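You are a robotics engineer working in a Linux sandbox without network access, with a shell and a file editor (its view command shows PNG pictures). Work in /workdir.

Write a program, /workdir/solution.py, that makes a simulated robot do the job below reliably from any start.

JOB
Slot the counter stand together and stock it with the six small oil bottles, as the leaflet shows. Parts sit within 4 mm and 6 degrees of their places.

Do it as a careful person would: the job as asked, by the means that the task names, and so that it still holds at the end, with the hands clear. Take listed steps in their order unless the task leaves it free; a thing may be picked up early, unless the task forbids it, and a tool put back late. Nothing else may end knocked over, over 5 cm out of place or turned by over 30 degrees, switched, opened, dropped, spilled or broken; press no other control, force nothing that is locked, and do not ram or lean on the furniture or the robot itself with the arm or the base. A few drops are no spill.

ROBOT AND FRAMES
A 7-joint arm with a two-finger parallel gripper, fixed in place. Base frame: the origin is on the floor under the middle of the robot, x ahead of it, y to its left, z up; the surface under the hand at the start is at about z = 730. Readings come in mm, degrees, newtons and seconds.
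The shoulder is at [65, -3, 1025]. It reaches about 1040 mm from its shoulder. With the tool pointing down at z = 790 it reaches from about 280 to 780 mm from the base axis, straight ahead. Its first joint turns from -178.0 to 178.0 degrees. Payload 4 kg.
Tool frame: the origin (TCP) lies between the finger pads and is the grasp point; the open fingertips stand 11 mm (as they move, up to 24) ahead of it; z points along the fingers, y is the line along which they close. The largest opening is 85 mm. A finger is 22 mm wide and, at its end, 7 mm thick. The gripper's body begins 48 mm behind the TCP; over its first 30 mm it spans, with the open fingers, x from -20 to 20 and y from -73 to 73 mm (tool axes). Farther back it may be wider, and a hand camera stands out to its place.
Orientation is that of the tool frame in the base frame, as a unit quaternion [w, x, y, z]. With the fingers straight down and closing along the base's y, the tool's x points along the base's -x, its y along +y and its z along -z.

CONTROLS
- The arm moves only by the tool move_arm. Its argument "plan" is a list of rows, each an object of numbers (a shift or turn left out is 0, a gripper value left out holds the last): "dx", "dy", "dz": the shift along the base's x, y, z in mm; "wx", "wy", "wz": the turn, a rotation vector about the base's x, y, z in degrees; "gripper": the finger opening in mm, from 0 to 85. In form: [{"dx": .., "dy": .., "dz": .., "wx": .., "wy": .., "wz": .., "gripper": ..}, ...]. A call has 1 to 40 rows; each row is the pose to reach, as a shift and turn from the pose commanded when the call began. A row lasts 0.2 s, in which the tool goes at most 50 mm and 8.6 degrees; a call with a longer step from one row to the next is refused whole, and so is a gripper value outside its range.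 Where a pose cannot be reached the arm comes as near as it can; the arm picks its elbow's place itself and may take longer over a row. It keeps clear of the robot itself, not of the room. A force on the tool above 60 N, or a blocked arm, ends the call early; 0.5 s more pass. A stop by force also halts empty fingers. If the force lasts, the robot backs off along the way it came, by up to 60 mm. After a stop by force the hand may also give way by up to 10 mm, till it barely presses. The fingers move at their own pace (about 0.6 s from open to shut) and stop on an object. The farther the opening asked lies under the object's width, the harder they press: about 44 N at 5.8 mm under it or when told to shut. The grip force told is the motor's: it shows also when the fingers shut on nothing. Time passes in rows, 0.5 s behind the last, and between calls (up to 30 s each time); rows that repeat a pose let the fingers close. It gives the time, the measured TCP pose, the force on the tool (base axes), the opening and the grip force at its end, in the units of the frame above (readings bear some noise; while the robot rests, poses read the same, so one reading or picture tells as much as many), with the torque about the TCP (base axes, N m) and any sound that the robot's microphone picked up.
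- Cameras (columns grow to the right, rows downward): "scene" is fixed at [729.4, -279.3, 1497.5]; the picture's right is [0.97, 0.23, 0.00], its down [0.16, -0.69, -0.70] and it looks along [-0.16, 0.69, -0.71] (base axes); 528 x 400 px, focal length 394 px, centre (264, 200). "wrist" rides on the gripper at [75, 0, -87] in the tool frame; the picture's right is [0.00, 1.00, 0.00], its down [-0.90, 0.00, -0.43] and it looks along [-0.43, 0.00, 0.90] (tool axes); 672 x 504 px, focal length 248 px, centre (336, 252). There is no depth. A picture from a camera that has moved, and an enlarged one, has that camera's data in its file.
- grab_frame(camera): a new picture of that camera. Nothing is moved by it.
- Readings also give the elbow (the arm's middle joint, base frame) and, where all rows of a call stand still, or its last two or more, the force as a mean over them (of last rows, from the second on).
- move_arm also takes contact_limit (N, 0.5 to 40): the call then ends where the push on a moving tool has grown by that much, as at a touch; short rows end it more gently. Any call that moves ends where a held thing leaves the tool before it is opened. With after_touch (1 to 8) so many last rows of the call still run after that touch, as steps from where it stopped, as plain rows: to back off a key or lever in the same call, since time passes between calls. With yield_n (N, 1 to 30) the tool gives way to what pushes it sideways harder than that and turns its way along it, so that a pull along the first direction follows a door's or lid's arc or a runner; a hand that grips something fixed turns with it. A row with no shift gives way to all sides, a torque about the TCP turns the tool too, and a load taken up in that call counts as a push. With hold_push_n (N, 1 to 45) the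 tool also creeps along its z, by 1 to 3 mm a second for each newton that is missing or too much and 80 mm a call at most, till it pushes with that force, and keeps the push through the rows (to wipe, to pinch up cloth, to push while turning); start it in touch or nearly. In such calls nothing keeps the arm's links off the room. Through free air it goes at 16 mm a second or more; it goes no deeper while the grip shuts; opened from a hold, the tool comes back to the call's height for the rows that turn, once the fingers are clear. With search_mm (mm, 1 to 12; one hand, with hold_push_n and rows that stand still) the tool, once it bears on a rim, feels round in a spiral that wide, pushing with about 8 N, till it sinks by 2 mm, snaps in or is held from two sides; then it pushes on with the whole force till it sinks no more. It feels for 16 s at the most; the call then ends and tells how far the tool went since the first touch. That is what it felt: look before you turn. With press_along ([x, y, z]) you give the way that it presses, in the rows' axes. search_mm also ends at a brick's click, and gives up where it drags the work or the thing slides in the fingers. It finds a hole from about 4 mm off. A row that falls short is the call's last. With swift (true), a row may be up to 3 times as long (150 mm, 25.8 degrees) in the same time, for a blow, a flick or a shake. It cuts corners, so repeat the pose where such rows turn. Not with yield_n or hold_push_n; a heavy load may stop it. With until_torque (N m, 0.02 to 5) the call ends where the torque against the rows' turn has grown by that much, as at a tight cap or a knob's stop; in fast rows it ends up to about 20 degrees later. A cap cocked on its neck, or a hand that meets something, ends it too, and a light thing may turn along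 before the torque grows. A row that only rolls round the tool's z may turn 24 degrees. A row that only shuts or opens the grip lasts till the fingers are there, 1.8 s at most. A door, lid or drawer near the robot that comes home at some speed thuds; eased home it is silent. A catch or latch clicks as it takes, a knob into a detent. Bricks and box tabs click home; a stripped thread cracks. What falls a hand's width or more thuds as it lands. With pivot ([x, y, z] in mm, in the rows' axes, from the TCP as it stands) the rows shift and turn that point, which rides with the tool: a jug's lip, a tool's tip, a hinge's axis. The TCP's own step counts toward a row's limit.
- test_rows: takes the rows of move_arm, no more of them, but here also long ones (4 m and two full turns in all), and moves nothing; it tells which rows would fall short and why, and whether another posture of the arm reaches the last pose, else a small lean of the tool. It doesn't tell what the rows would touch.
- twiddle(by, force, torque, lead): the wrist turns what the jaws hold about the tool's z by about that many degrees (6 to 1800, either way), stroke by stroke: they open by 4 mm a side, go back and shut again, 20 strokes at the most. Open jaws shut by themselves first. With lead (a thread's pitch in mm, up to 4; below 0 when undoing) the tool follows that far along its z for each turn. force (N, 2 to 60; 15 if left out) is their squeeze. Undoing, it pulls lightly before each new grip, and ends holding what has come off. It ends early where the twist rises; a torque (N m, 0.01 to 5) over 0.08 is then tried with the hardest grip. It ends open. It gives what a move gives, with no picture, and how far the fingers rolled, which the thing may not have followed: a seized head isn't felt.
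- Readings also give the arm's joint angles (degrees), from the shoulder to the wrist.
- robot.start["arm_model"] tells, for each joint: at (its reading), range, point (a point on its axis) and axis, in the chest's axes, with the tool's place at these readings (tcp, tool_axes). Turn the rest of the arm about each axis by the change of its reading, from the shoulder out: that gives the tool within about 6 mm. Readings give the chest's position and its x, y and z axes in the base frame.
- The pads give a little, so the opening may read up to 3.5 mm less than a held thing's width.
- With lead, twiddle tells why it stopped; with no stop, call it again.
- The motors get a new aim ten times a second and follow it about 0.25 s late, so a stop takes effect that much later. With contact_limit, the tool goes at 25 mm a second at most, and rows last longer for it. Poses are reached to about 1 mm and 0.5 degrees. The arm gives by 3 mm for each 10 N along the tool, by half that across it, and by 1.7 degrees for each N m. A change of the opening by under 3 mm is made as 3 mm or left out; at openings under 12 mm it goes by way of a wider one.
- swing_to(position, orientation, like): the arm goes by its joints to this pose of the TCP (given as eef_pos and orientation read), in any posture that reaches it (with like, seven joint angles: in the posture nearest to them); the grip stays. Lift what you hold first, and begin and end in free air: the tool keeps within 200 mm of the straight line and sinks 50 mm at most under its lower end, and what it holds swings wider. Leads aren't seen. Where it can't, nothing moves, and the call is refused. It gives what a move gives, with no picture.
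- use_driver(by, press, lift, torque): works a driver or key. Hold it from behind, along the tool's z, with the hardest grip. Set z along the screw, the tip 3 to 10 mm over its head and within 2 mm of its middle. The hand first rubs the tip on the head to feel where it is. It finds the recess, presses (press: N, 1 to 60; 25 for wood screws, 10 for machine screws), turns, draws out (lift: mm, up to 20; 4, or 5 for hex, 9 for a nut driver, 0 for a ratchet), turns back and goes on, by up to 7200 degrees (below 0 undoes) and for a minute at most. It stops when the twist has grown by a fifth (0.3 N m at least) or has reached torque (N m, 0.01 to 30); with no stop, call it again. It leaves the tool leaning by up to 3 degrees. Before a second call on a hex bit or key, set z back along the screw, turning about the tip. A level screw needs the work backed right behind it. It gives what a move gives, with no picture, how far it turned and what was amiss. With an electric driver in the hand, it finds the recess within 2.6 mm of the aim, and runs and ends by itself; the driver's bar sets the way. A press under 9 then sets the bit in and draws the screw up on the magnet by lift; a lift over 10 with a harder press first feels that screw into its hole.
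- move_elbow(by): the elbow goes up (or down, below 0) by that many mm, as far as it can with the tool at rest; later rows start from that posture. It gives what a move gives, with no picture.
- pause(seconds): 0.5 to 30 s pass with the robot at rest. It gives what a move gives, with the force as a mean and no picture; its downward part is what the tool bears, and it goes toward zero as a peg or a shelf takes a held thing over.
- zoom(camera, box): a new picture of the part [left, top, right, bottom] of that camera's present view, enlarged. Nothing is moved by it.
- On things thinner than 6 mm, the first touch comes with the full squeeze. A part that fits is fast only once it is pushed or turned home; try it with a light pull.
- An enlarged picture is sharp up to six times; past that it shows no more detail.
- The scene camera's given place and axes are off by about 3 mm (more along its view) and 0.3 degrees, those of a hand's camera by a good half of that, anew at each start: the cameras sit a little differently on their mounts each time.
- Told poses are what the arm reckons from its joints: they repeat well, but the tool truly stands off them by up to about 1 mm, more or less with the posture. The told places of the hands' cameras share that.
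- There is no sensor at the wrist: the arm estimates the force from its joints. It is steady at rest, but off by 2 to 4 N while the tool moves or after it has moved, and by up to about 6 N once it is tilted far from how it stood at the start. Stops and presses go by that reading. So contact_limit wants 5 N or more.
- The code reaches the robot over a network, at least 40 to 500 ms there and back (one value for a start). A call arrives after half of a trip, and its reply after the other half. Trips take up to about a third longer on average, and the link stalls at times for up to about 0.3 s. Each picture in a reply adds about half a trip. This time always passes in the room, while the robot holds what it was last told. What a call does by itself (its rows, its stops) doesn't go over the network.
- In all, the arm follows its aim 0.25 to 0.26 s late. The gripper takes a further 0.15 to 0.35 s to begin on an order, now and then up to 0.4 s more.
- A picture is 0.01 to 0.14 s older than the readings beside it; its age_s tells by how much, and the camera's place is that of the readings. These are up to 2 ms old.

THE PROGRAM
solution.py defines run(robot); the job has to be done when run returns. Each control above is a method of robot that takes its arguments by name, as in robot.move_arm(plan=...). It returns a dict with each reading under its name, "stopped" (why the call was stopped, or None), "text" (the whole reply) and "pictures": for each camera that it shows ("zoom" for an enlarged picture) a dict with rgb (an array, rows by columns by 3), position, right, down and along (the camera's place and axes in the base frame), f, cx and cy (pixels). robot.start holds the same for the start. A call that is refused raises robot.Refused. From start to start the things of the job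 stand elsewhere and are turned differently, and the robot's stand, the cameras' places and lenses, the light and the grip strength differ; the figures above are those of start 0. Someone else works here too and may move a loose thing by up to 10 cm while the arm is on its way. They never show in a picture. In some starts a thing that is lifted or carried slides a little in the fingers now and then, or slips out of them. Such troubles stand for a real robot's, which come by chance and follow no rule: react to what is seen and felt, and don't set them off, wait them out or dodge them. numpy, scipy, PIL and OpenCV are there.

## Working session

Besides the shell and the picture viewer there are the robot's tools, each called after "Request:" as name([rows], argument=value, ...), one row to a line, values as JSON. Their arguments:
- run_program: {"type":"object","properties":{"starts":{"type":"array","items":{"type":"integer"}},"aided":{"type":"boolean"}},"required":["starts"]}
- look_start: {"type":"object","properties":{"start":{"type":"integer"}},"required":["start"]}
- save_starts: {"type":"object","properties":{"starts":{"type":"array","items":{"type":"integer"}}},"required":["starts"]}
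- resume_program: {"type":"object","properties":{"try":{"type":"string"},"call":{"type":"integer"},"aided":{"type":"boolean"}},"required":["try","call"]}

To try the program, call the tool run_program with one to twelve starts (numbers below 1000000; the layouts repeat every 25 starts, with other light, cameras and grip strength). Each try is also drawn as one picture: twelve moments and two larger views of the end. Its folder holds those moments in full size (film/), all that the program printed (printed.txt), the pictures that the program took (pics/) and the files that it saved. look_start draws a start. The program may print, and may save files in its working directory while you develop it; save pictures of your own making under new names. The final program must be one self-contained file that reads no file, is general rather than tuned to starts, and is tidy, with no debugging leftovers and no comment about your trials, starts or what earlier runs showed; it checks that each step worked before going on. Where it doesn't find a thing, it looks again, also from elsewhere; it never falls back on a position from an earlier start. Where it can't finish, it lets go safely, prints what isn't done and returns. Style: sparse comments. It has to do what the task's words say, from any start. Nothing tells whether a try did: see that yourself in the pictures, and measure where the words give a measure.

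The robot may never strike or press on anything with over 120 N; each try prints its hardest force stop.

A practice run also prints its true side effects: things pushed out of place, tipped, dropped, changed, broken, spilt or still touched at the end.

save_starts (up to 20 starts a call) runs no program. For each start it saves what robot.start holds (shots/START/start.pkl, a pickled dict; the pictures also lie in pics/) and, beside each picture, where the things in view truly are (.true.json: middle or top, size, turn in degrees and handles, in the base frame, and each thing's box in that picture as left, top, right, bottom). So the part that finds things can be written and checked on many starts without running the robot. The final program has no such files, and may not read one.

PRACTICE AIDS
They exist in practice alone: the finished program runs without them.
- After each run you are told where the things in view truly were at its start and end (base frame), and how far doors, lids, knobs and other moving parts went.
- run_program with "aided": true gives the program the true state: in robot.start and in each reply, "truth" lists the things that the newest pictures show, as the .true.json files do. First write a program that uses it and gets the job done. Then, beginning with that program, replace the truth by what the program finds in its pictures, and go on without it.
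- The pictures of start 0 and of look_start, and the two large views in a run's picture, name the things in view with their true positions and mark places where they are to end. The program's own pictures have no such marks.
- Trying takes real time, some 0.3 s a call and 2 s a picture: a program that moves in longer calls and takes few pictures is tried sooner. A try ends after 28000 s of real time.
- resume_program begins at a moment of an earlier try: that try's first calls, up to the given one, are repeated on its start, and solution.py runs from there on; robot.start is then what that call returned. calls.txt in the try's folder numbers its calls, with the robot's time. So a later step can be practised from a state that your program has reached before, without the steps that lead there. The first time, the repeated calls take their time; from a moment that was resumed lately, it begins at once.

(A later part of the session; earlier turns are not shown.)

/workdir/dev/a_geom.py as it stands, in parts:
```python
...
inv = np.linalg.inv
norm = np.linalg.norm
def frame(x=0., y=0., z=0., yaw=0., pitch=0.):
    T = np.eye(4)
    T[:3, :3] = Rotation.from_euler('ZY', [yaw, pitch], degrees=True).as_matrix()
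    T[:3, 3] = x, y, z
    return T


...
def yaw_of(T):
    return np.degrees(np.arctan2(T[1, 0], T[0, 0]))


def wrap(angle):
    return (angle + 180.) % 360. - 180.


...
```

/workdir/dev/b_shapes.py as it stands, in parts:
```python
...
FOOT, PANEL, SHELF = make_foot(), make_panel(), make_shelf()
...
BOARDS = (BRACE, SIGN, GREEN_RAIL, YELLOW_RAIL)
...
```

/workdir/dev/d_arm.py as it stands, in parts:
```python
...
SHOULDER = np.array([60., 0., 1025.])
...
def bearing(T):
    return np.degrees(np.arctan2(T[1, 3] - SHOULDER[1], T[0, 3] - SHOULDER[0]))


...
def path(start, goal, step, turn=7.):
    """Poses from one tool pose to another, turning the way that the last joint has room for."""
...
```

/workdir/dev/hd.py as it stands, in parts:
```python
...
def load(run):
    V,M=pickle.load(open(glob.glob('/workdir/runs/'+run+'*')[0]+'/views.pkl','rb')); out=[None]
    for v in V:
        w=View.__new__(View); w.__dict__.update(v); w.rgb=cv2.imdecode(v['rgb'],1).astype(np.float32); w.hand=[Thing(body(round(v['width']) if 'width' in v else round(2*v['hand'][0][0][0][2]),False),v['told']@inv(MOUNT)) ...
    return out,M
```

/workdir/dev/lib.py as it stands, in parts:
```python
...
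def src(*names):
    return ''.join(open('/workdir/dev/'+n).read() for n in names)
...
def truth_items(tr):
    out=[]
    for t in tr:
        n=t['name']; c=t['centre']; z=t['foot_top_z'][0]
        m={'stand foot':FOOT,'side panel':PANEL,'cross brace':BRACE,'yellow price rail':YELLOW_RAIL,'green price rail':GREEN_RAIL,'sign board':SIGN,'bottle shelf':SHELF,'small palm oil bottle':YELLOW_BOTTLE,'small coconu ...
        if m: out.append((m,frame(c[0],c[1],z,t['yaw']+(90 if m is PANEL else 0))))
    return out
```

```bash
cd /workdir; sed -n 292,310p dev/e_job.py; cat dev/p_brace.py; cat dev/lib.py dev/t_det.py dev/hd.py dev/lg.sh dev/vw.py dev/tr.py; ls runs | tail -40
```

```text
        whole = Shape.joined([(FOOT, np.eye(4))] + [(s.shape, T) for s, T in self.done.items() if not s.shape.rounds])
        screens = [Thing(self.held, self.arm.pose @ self.grip)] + [t for t in self.screens() if t.shape.rounds]
        view = self.picture()
        base, support = fit([view], whole, self.base, (5, 5, 0, 0, 0, 1.5), screens)
        log('  stand', untwist(inv(self.base) @ base), round(support, 2))  #dbg
        mark(view, whole, base, screens)  #dbg
        if support < .5:
            raise Trouble('the stand is not where it was')
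        self.base = base

    def inspect(self, sides=(0,)):
        """Look at the stand from the front and measure where its parts sit; gives the seats that look empty."""
        stations = []
        for x in sides:
            options = [self.base @ tool_at(x, -back, z, 90, lean)
                       for back, z, lean in ((160, 290, 38), (110, 310, 28), (50, 340, 18), (20, 340, 8))]
            stations.append(max(options, key=lambda tool: min(slack(tool), 10)))
        views = self.tour(stations, np.vstack([t.points() for t in [Thing(FOOT, self.base)] + self.built()]))
        if not self.sight_foot(views, 6) and not self.sight_foot(views, 20):
_insert = Job.insert
del STEPS[3:]
def insert(self, seat):
    if seat.shape is not BRACE:
        return _insert(self, seat)
    arm = self.arm
    turn = self.choose_turn(seat, inv(self.grip))[1]
    target = self.target(seat)
    def tool(x=0., y=0., z=0.):
        return self.base @ shifted(target, x, y, z) @ turn @ inv(self.grip)
    def state():
        return untwist(inv(self.base @ target) @ arm.pose @ self.grip @ inv(turn))
    def leans():
        view = self.picture()
        out = []
        for s in STEPS[:2]:
            screens = [Thing(self.held, arm.pose @ self.grip)]
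            pose, sup = fit([view], PANEL, self.base @ self.done[s], (1, 1, 0, 6, 0, .3), screens, (0, 0, 0))
            T = inv(self.base) @ pose
            out.append(f'{np.degrees(T[0,2]):.1f}/{T[0,3]+47*T[0,2]-s.pose[0,3]:.1f}({sup:.1f})')
        return ' '.join(out) + ' ' + built_truth(self)
    def down(dx, z0, z1, amp, rate=.2):
        n = int(round((z0 - z1) / rate))
        poses = [tool(dx, amp * np.sin(k * np.pi / 3), z0 - rate * k) for k in range(1, n + 1)] + [tool(dx, 0, z1)]
        return arm.follow(poses, contact_limit=10)
    self.travel(tool(z=seat.depth + 12))
    self.sight_held()
    self.sight_stand()
    log('X camera side', np.sign((inv(self.base) @ arm.pose @ MOUNT)[0, 3]), 'panels', [self.done[s][:3, 3] - s.pose[:3, 3] for s in STEPS[:2]])
    arm.feel(tool(z=48), 3)
    down(0, 48, 39, 1.2, .3); down(0, 39, 30, 1, 1); down(0, 30, 21, 1.2, .3)
    log('X above', state(), leans())
    for dx, amp in ((0, 2), (1.2, 2), (-1.2, 2), (0, 0)):
        arm.feel(tool(dx, 0, 20), 1)
        st = down(dx, 20, 13 if amp else 15, amp)
        log('X peck', dx, amp, state(), bool(st), leans())
        arm.feel(tool(dx, 0, 21), 1)
        log('X    up', state(), leans())
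    self.sight_held()
    arm.feel(tool(0, 0, 20), 1)
    down(0, 20, 13, 2)
    log('X last', state(), leans())
    down(0, 13, 7, 1, .5)
    log('X 7', state(), leans())
    arm.feel(tool(z=-10), 1.5, 10)
    log('X pushed', state(), leans())
    self.done[seat] = target
    return 0
Job.insert = insert
def check(self, seat):
    self.inspect()
    log('X lean', [round(float(np.degrees(T[0, 2])), 1) for s, T in self.done.items() if s.shape is PANEL], built_truth(self))
Job.check = check
def take_all(self):
    pass
import sys,pickle,json,glob,os
from PIL import Image
def src(*names):
    return ''.join(open('/workdir/dev/'+n).read() for n in names)
def draw(view,items,sc=1):
    im=cv2.resize(view.rgb.astype(np.uint8),None,fx=sc,fy=sc,interpolation=cv2.INTER_CUBIC)
    for shape,pose in items:
        e=Edges(view,shape,pose,1)
        for p in e.pixels: cv2.circle(im,tuple(np.round(((p+.5)*sc-.5)*16).astype(int)),12,(255,0,255),-1,cv2.LINE_AA,4)
    return im
def mont(ims,nc,out='/tmp/m.png'):
    h=max(i.shape[0] for i in ims); w=max(i.shape[1] for i in ims)
    W=np.zeros((h*((len(ims)+nc-1)//nc),w*nc,3),np.uint8)
    for k,i in enumerate(ims):
        if i.ndim==2: i=np.dstack([i]*3)
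        W[(k//nc)*h:(k//nc)*h+i.shape[0],(k%nc)*w:(k%nc)*w+i.shape[1]]=i
    Image.fromarray(W).save(out)
def loadpic(path):
    d=json.load(open(path.replace('.png','.json'))); d['rgb']=np.array(Image.open(path).convert('RGB')); return d
def truth_items(tr):
    out=[]
    for t in tr:
        n=t['name']; c=t['centre']; z=t['foot_top_z'][0]
        m={'stand foot':FOOT,'side panel':PANEL,'cross brace':BRACE,'yellow price rail':YELLOW_RAIL,'green price rail':GREEN_RAIL,'sign board':SIGN,'bottle shelf':SHELF,'small palm oil bottle':YELLOW_BOTTLE,'small coconut oil bottle':GREEN_BOTTLE}.get(n)
        if m: out.append((m,frame(c[0],c[1],z,t['yaw']+(90 if m is PANEL else 0))))
    return out
import re
exec(open('/workdir/dev/lib.py').read()); exec(src('a_geom.py','b_shapes.py','c_vision.py','d_arm.py','e_job.py','z_dbg.py')); exec(open('/workdir/dev/hd.py').read().split('MOUNT=')[1].split('\n',1)[1])
run=sys.argv[1]; V,M=load(run); T=pickle.load(open(glob.glob('/workdir/runs/'+run+'*')[0]+'/truth.pkl','rb'))
ids=range(int(sys.argv[2]),int(sys.argv[3])+1); views=[V[i] for i in ids]
_TRUTH.append([t for i in ids for t in T[i-1]])
job=Job.__new__(Job); job.loose=[]; job.racks=[]; job.base=V[ids[-1]+1].base; job.done={s:s.pose for s in STEPS[:int(sys.argv[4])]}
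wanted=[s.shape for s in STEPS if s not in job.done]; t0=time.time()
for shape,z in KIT:
    if shape in wanted: f=job.detect(views,shape,z,job.base[:2,3],wanted.count(shape),1.2); job.loose+=f
print('\n'.join(re.sub(' +',' ',l)[6:] for l in _LOG), len(job.loose), len(wanted), time.time()-t0)
exec(open('/workdir/dev/lib.py').read()); exec(src('a_geom.py','b_shapes.py','c_vision.py'))
import time
np.set_printoptions(precision=2,suppress=True,linewidth=170)
MOUNT=frame(75,0,-87,pitch=-25.5)@frame(yaw=90)
def load(run):
    V,M=pickle.load(open(glob.glob('/workdir/runs/'+run+'*')[0]+'/views.pkl','rb')); out=[None]
    for v in V:
        w=View.__new__(View); w.__dict__.update(v); w.rgb=cv2.imdecode(v['rgb'],1).astype(np.float32); w.hand=[Thing(body(round(v['width']) if 'width' in v else round(2*v['hand'][0][0][0][2]),False),v['told']@inv(MOUNT))]; out.append(w)
    return out,M
#!/bin/bash
# lg.sh RUN [grep -E pattern]
for f in /workdir/runs/$1*/log.txt; do echo "== $f"; grep -v ' miss ' $f | grep -E "${2:-.}" | sed 's/  */ /g; s/\[ /[/g; s/ \]/]/g' | cut -c1-${3:-150}; done
import sys,pickle,cv2,numpy as np
exec(open('/workdir/dev/lib.py').read())
run=glob.glob('/workdir/runs/'+sys.argv[1]+'*')[0]; nc=int(sys.argv[2]); sc=float(sys.argv[3])
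V,M=pickle.load(open(run+'/views.pkl','rb')); ims=[]
for a in sys.argv[4:]:
    i=int(a.rstrip('r'))-1; im=cv2.imdecode(V[i]['rgb'],1); im=cv2.resize(im,None,fx=sc,fy=sc,interpolation=cv2.INTER_AREA if sc<1 else cv2.INTER_CUBIC)
    if not a.endswith('r'):
        for k,n,pose,px in M:
            if k==i:
                for p in px: cv2.circle(im,tuple(np.round(((p+.5)*sc-.5)*16).astype(int)),10,(0,255,255),-1,cv2.LINE_AA,4)
    cv2.putText(im,str(i+1),(3,14),0,.5,(255,0,255)); ims.append(im)
mont(ims,nc)
import sys,pickle,numpy as np
run=sys.argv[1]; a=int(sys.argv[2]) if len(sys.argv)>2 else 0; b=int(sys.argv[3]) if len(sys.argv)>3 else 999
T=pickle.load(open(f'/workdir/runs/{run}/truth.pkl','rb'))
if a<0: print(T[20][0]); sys.exit()
foot=None; last=None; state={}
AB={'side panel':'P','cross brace':'Br','yellow price rail':'YR','green price rail':'GR','sign board':'Sg','bottle shelf':'Sh'}
for i,tt in enumerate(T):
    for t in tt:
        if t['name']=='stand foot': foot=t
    if foot is None: continue
    y=np.radians(foot['yaw']); R=np.array([[np.cos(y),np.sin(y),0],[-np.sin(y),np.cos(y),0],[0,0,1]])
    if R[1,:2]@np.array(foot['centre'][:2])<0: R[:2]*=-1
    out=[]
    for t in tt:
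        if t['name'] in AB:
            p=R@(np.array(t['centre'])-foot['centre']); p[2]+=foot['centre'][2]
            if abs(p[0])<125 and abs(p[1])<95: out.append(f"{AB[t['name']]}({p[0]:.1f},{p[1]:.1f},{p[2]:.1f})t{t['tilt']}")
    s=' '.join(out)
    if a<=i+1<=b and s!=last and s: print(i+1,s)
    last=s
009_start1
010_start1
011_start1
012_start1
013_start0
013_start2
013_start4
013_start7
014_start0
015_start0
015_start7
016_start0
016_start1
016_start2
016_start7
017_start1
018_start1
019_start1
020_start1
021_start0
021_start1
021_start2
021_start3
021_start4
021_start7
022_start1
022_start2
022_start3
022_start5
023_start1
023_start3
023_start6
023_start8
024_start25
024_start26
024_start28
024_start30
024_start31
024_start33
025_start0
```

```bash
cd /workdir; ls start0/pics; nproc; free -g; python - <<'E'
import json
d=json.load(open('/workdir/shots/0/pics/000_scene.true.json')) if __import__('os').path.exists('/workdir/shots/0/pics/000_scene.true.json') else None
print(type(d))
for t in (d if isinstance(d,list) else d.get('things',d)): print(t)
E
```

```text
000_scene.json
000_scene.png
000_wrist.json
000_wrist.png
2
               total        used        free      shared  buff/cache   available
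Mem:               3           0           3           0           0           3
Swap:              0           0           0
<class 'dict'>
{'name': 'stand foot', 'centre': [587.0, 397.0, 740.0], 'size': [250.0, 190.0, 20.0], 'yaw': -54.0, 'tilt': 0, 'foot_top_z': [730.0, 750.0], 'box': [222, 174, 329, 266]}
{'name': 'side panel', 'centre': [444.0, 526.0, 845.0], 'size': [9.0, 178.0, 207.0], 'yaw': -34.0, 'tilt': 0, 'foot_top_z': [742.0, 949.0], 'box': [205, 100, 257, 187]}
{'name': 'side panel', 'centre': [686.0, 240.0, 845.0], 'size': [9.0, 178.0, 207.0], 'yaw': -55.0, 'tilt': 0, 'foot_top_z': [742.0, 949.0], 'box': [263, 196, 348, 283]}
{'name': 'cross brace', 'centre': [410.0, 549.0, 760.0], 'size': [226.0, 6.0, 36.0], 'yaw': 56.0, 'tilt': 0, 'foot_top_z': [742.0, 778.0], 'box': [191, 144, 249, 186]}
{'name': 'yellow price rail', 'centre': [375.0, 573.0, 756.0], 'size': [226.0, 6.0, 28.0], 'yaw': 56.0, 'tilt': 0, 'foot_top_z': [742.0, 770.0], 'box': [183, 138, 245, 179]}
{'name': 'green price rail', 'centre': [734.0, 171.0, 756.0], 'size': [226.0, 6.0, 28.0], 'yaw': 35.0, 'tilt': 0, 'foot_top_z': [742.0, 770.0], 'box': [268, 277, 365, 322]}
{'name': 'sign board', 'centre': [710.0, 206.0, 769.0], 'size': [226.0, 6.0, 55.0], 'yaw': 35.0, 'tilt': 0, 'foot_top_z': [742.0, 797.0], 'box': [260, 256, 356, 305]}
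{'name': 'bottle shelf', 'centre': [330.0, 312.0, 736.0], 'size': [210.0, 54.0, 12.0], 'yaw': -54.0, 'tilt': 0, 'foot_top_z': [730.0, 742.0], 'box': [149, 194, 189, 258]}
{'name': 'small palm oil bottle', 'centre': [219.0, 440.0, 788.0], 'size': [38.0, 38.0, 116.0], 'yaw': 34.0, 'tilt': 0, 'foot_top_z': [730.0, 846.0], 'box': [136, 152, 156, 190]}
{'name': 'small palm oil bottle', 'centre': [343.0, 675.0, 788.0], 'size': [38.0, 38.0, 116.0], 'yaw': 120.0, 'tilt': 0, 'foot_top_z': [730.0, 846.0], 'box': [208, 110, 223, 146]}
{'name': 'small palm oil bottle', 'centre': [278.0, 570.0, 788.0], 'size': [38.0, 38.0, 116.0], 'yaw': 38.0, 'tilt': 0, 'foot_top_z': [730.0, 846.0], 'box': [175, 127, 192, 164]}
{'name': 'bottle shelf', 'centre': [520.0, 136.0, 736.0], 'size': [210.0, 54.0, 12.0], 'yaw': -40.0, 'tilt': 0, 'foot_top_z': [730.0, 742.0], 'box': [183, 259, 254, 341]}
{'name': 'small coconut oil bottle', 'centre': [715.0, 55.0, 788.0], 'size': [38.0, 38.0, 116.0], 'yaw': -65.0, 'tilt': 0, 'foot_top_z': [730.0, 846.0], 'box': [289, 321, 311, 364]}
{'name': 'small coconut oil bottle', 'centre': [880.0, 211.0, 788.0], 'size': [38.0, 38.0, 116.0], 'yaw': 133.0, 'tilt': 0, 'foot_top_z': [730.0, 846.0], 'box': [377, 267, 404, 310]}
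{'name': 'small coconut oil bottle', 'centre': [614.0, 17.0, 788.0], 'size': [38.0, 38.0, 116.0], 'yaw': -113.0, 'tilt': 0, 'foot_top_z': [730.0, 846.0], 'box': [232, 328, 254, 371]}
{'name': 'pan rest', 'centre': [98.0, 622.0, 807.0], 'size': [58.0, 5.0, 143.0], 'yaw': -135.0, 'tilt': 2, 'foot_top_z': [735.0, 879.0], 'box': [119, 101, 138, 138]}
```

View /workdir/start0/pics/000_scene.png

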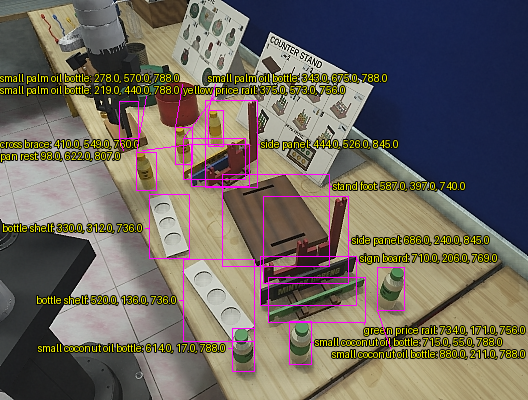

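```bash
cd /workdir; dev/lg.sh 024_start25 'X ' 200 | head -16; dev/lg.sh 024_start26 'X ' 200 | head -16;  dev/lg.sh 024_start30 'X ' 200 | head -16
```

```text
== /workdir/runs/024_start25/log.txt
[19|69] X lean [-0.2] si(-93,842)t0
[26|98] X lean [-0.1, -0.1] si(-93,842)t0 si(96,841)t0
[32|117] X camera side 1.0 panels [array([-0.09, -0.14, -0.06]), array([0.11, -0.54, 0.16])]
[33|123] X above [0.28 -0.22 20.61 0.23 0.16 -0.2] -0.1/-0.2(0.0) 0.1/-0.4(0.9) si(-90,842)t2 si(96,842)t0 cr(1,806)t0
[34|127] X peck 0 2 [0.52 -0.32 15.6 0.12 0.63 -0.16] False -0.1/-0.2(0.0) 0.1/-0.3(0.8) si(-87,842)t4 si(96,842)t0 cr(1,801)t2
[35|130] X up [-0.48 -0.22 20.05 0.05 0.22 -0.07] -0.1/-0.2(0.0) 0.2/-0.1(0.8) si(-88,842)t3 si(96,842)t0 cr(1,806)t1
[36|134] X peck 1.2 2 [1.13 -0.62 14.44 0.25 0.58 -0.04] False -0.1/-0.2(0.0) 0.5/-0.1(0.9) si(-85,841)t6 si(97,842)t0 cr(1,800)t2
[37|137] X up [1.2 -0.36 20.25 0.31 -0.03 -0.03] -0.1/-0.2(0.0) 0.6/0.0(0.8) si(-89,842)t3 si(97,842)t1 cr(2,806)t2
[38|141] X peck -1.2 2 [-0.28 -0.51 14.55 0.25 0.32 -0.04] False -0.1/-0.2(0.0) -0.4/-1.0(0.8) si(-88,842)t4 si(94,842)t0 cr(1,800)t2
[39|144] X up [-1.36 -0.38 19.85 0.1 0.12 -0.06] -0.1/-0.2(0.0) -0.9/-1.5(0.8) si(-92,842)t2 si(94,842)t1 cr(-0,806)t2
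[40|148] X peck 0 0 [0.37 0.16 15.6 0.31 0.22 -0.03] False -0.1/-0.2(0.0) 0.7/-0.3(0.8) si(-88,842)t4 si(97,842)t1 cr(1,801)t2
[41|151] X up [-0.02 -0.2 20.06 0.26 0.07 -0.04] -0.1/-0.2(0.0) 0.5/-0.3(0.9) si(-89,842)t3 si(97,842)t0 cr(1,806)t2
[44|157] X last [0.39 -0.66 12.53 0.26 0.07 0.02] -0.1/-0.2(0.0) -0.1/-0.7(0.8) si(-87,842)t4 si(95,842)t0 cr(1,801)t2
[45|160] X 7 [0.67 0.15 10.3 0.2 0.42 0.01] -0.1/-0.2(0.0) 0.7/-0.2(0.8) si(-87,842)t5 si(97,842)t1 cr(2,798)t3
[46|163] X pushed [1.01 0.03 8.09 0.25 0.32 0.02] -0.1/-0.2(0.0) 0.8/-0.3(0.8) si(-87,842)t5 si(97,842)t1 cr(2,796)t4
== /workdir/runs/024_start26/log.txt
[19|69] X lean [0.1] si(-95,842)t0
[26|98] X lean [0.1, -0.1] si(-94,842)t0 si(96,842)t0
[32|117] X camera side -1.0 panels [array([0.01, -0.32, -0.24]), array([0.04, -0.81, 0.13])]
[33|123] X above [-0.36 0.21 22.24 0.26 0.1 -0.23] -0.3/-0.4(0.8) -0.1/-0.0(0.0) si(-95,842)t0 si(93,842)t1 cr(1,808)t0
[34|127] X peck 0 2 [-0.42 -0.63 12.85 0.08 0.28 -0.2] False 0.0/-0.1(0.8) -0.1/-0.0(0.0) si(-94,842)t0 si(96,842)t1 cr(0,799)t1
[35|130] X up [-0.54 0.08 20.67 0.26 0.1 -0.23] 0.1/-0.2(0.8) -0.1/-0.0(0.0) si(-94,842)t0 si(98,842)t2 cr(0,806)t2
[36|134] X peck 1.2 2 [0.8 -0.21 13.58 0.11 0.18 -0.21] False 1.4/0.7(0.8) -0.1/-0.0(0.0) si(-92,842)t2 si(98,842)t1 cr(2,799)t1
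[37|137] X up [1.21 -0.36 20.6 0.16 0.07 -0.1] 1.7/0.9(0.8) -0.1/-0.0(0.0) si(-91,842)t2 si(100,842)t3 cr(2,806)t1
[38|141] X peck -1.2 2 [-1.46 -0.32 13.39 0.16 0.07 -0.1] False 0.1/-0.2(0.8) -0.1/-0.0(0.0) si(-94,842)t0 si(94,842)t1 cr(0,800)t2
[39|144] X up [-0.77 -0.23 20.38 0.13 0.18 -0.1] -0.8/-0.8(0.8) -0.1/-0.0(0.0) si(-96,842)t0 si(96,842)t1 cr(-0,806)t1
[40|148] X peck 0 0 [0.08 0.03 17.08 0.2 0.32 -0.11] False 0.4/0.1(0.8) -0.1/-0.0(0.0) si(-94,842)t1 si(96,842)t0 cr(1,802)t0
[41|151] X up [0.03 0.05 20.53 0.16 0.07 -0.1] 0.1/-0.1(0.8) -0.1/-0.0(0.0) si(-94,842)t0 si(96,842)t0 cr(1,806)t1
[44|157] X last [-0.48 -0.61 14.2 0.1 -0.08 -0.] 0.5/0.1(0.8) -0.1/-0.0(0.0) si(-94,842)t1 si(93,842)t1 cr(0,800)t1
[45|160] X 7 [0.22 -0.15 7.18 0.18 0.32 -0.16] 0.8/0.7(0.8) -0.1/-0.0(0.0) si(-93,842)t1 si(97,842)t1 cr(1,793)t1
[46|163] X pushed [0.98 0.17 0.32 0.15 0.07 -0.16] 2.6/1.6(0.8) -0.1/-0.0(0.0) si(-90,842)t3 si(99,842)t2 cr(2,786)t0
== /workdir/runs/024_start30/log.txt
[19|68] X lean [0.0] si(-95,842)t0
[28|102] X lean [-0.0, -0.2] si(-95,842)t0 si(94,842)t0
[34|121] X camera side 1.0 panels [array([-0.04, -0.41, -0.2]), array([0.13, -0.26, 0.14])]
[35|127] X above [0.65 0.11 20.59 0.1 -0.24 -0.02] -0.0/-0.0(0.0) -0.1/-0.0(0.8) si(-88,842)t5 si(95,842)t0 cr(-0,806)t0
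[36|131] X peck 0 2 [0.85 -0.43 14.25 0.01 -0.03 -0.03] False -0.0/-0.0(0.0) 0.7/0.1(0.8) si(-88,842)t5 si(96,842)t1 cr(1,800)t2
[37|134] X up [0.12 -0.36 19.53 -0.01 -0.28 -0.04] -0.0/-0.0(0.0) 0.3/-0.3(0.8) si(-92,842)t3 si(95,842)t0 cr(-1,805)t2
[38|138] X peck 1.2 2 [1.16 -0.2 14.34 0.16 -0.09 -0.01] False -0.0/-0.0(0.0) 1.4/0.7(0.8) si(-88,842)t5 si(96,842)t1 cr(1,800)t2
[39|141] X up [1.64 -0.41 20.34 -0.01 -0.28 -0.04] -0.0/-0.0(0.0) 1.4/0.6(0.8) si(-92,842)t3 si(96,842)t1 cr(1,806)t2
[40|145] X peck -1.2 2 [-0.49 -0.67 14.2 0.16 -0.09 -0.01] False -0.0/-0.0(0.0) -0.2/-0.6(0.9) si(-92,842)t2 si(94,842)t0 cr(-1,800)t2
[41|148] X up [-0.93 -0.4 19.99 -0.01 -0.28 -0.04] -0.0/-0.0(0.0) -0.6/-1.0(0.8) si(-97,842)t0 si(93,842)t1 cr(-2,806)t2
[42|152] X peck 0 0 [0.23 -0.09 14.47 0.1 -0.24 -0.02] False -0.0/-0.0(0.0) 0.3/-0.3(0.8) si(-92,842)t2 si(95,842)t0 cr(-1,800)t2
[43|155] X up [-0.1 -0.28 20.24 -0.01 -0.28 -0.04] -0.0/-0.0(0.0) 0.6/-0.1(0.8) si(-95,842)t0 si(95,842)t1 cr(1,806)t2
[46|161] X last [0.36 -0.88 12.51 0.16 -0.09 0.04] -0.0/-0.0(0.0) 0.3/0.0(0.8) si(-94,842)t1 si(95,842)t0 cr(-1,800)t2
[47|164] X 7 [-0.25 -0.48 7.83 0.1 -0.24 0.03] -0.0/-0.0(0.0) -0.8/-1.0(0.8) si(-97,842)t1 si(93,842)t1 cr(-1,796)t2
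[48|167] X pushed [0.23 -0.75 -2.24 0.13 -0.61 -0.12] -0.0/-0.0(0.0) 0.3/-0.2(0.8) si(-94,842)t1 si(95,842)t0 cr(-1,786)t0
```

```bash
cd /workdir; cat > /tmp/lay.py <<'E'
exec(open('/workdir/dev/lib.py').read()); exec(src('a_geom.py','b_shapes.py','c_vision.py','d_arm.py'))
np.set_printoptions(precision=0,suppress=True,linewidth=200)
for s in range(12):
    d=json.load(open(f'/workdir/shots/{s}/pics/000_scene.true.json'))
    tr=d if isinstance(d,list) else d.get('things',d)
    it=truth_items(tr); base=[p for m,p in it if m is FOOT][0]
    if abs(wrap(yaw_of(base)+90-bearing(base)))>90: base=base@frame(yaw=180)
    out=[]
    for m,p in it:
        if m in BOARDS or m is PANEL or m is SHELF:
            T=inv(base)@p; out.append(f"{m.name[:2]}({T[0,3]:.0f},{T[1,3]:.0f},{(yaw_of(T)+90)%180-90:.0f})")
    print(s,'r',round(norm(base[:2,3]-SHOULDER[:2])),'askew',round(wrap(yaw_of(base)+90-bearing(base))),' '.join(out))
E
python /tmp/lay.py
```

```text
0 r 660 askew -1 si(-188,-40,-70) si(185,-12,89) cr(-227,-54,-70) ye(-267,-68,-70) gr(269,-14,89) si(227,-13,89) sh(-82,-258,0) sh(172,-208,14)
1 r 592 askew 12 si(-174,44,86) si(167,-51,82) cr(-216,47,86) ye(-258,50,86) gr(250,-62,82) si(209,-57,82) sh(-247,-152,-7) sh(35,-173,-8)
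2 r 543 askew -1 si(-234,13,-74) si(225,11,-82) cr(-275,2,-74) ye(-314,-9,-74) gr(308,22,-82) si(267,17,-82) sh(-83,-199,7) sh(141,-149,16)
3 r 531 askew 28 si(-224,-3,81) si(194,-80,72) cr(-267,3,81) ye(-308,10,81) gr(274,-106,72) si(233,-93,72) sh(-154,-173,-19) sh(75,-228,-18)
4 r 601 askew -73 si(-11,-213,20) si(-24,168,-5) cr(2,-253,20) ye(17,-292,20) gr(-17,252,-5) si(-20,210,-5) sh(184,-182,-89) sh(207,119,82)
5 r 669 askew 13 si(-178,-64,84) si(179,-71,-86) cr(-220,-60,84) ye(-262,-55,84) gr(262,-66,-86) si(221,-68,-86) sh(-137,-227,-6) sh(95,-247,-9)
6 r 556 askew 3 si(-189,-37,-80) si(224,-32,-84) cr(-231,-44,-80) ye(-272,-51,-80) gr(308,-23,-84) si(266,-28,-84) sh(-104,-199,10) sh(145,-178,8)
7 r 583 askew 15 si(-174,-27,83) si(197,-90,73) cr(-217,-22,83) ye(-258,-17,83) gr(277,-115,73) si(237,-102,73) sh(-127,-223,0) sh(272,-278,-4)
8 r 572 askew 24 si(-235,-58,-88) si(163,-74,84) cr(-276,-59,-88) ye(-318,-61,-88) gr(246,-82,84) si(205,-78,84) sh(-136,-223,5) sh(128,-233,-4)
9 r 555 askew 4 si(-211,-52,80) si(169,-16,86) cr(-253,-45,80) ye(-294,-38,80) gr(253,-21,86) si(211,-18,86) sh(-100,-202,-1) sh(175,-224,-1)
10 r 528 askew 14 si(-171,5,87) si(186,-19,-82) cr(-214,7,87) ye(-255,9,87) gr(269,-8,-82) si(228,-14,-82) sh(-205,-190,-14) sh(86,-191,-10)
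11 r 617 askew 14 si(-177,-66,78) si(181,-44,-88) cr(-219,-57,78) ye(-259,-48,78) gr(265,-40,-88) si(223,-42,-88) sh(-110,-233,-4) sh(131,-211,6)
```

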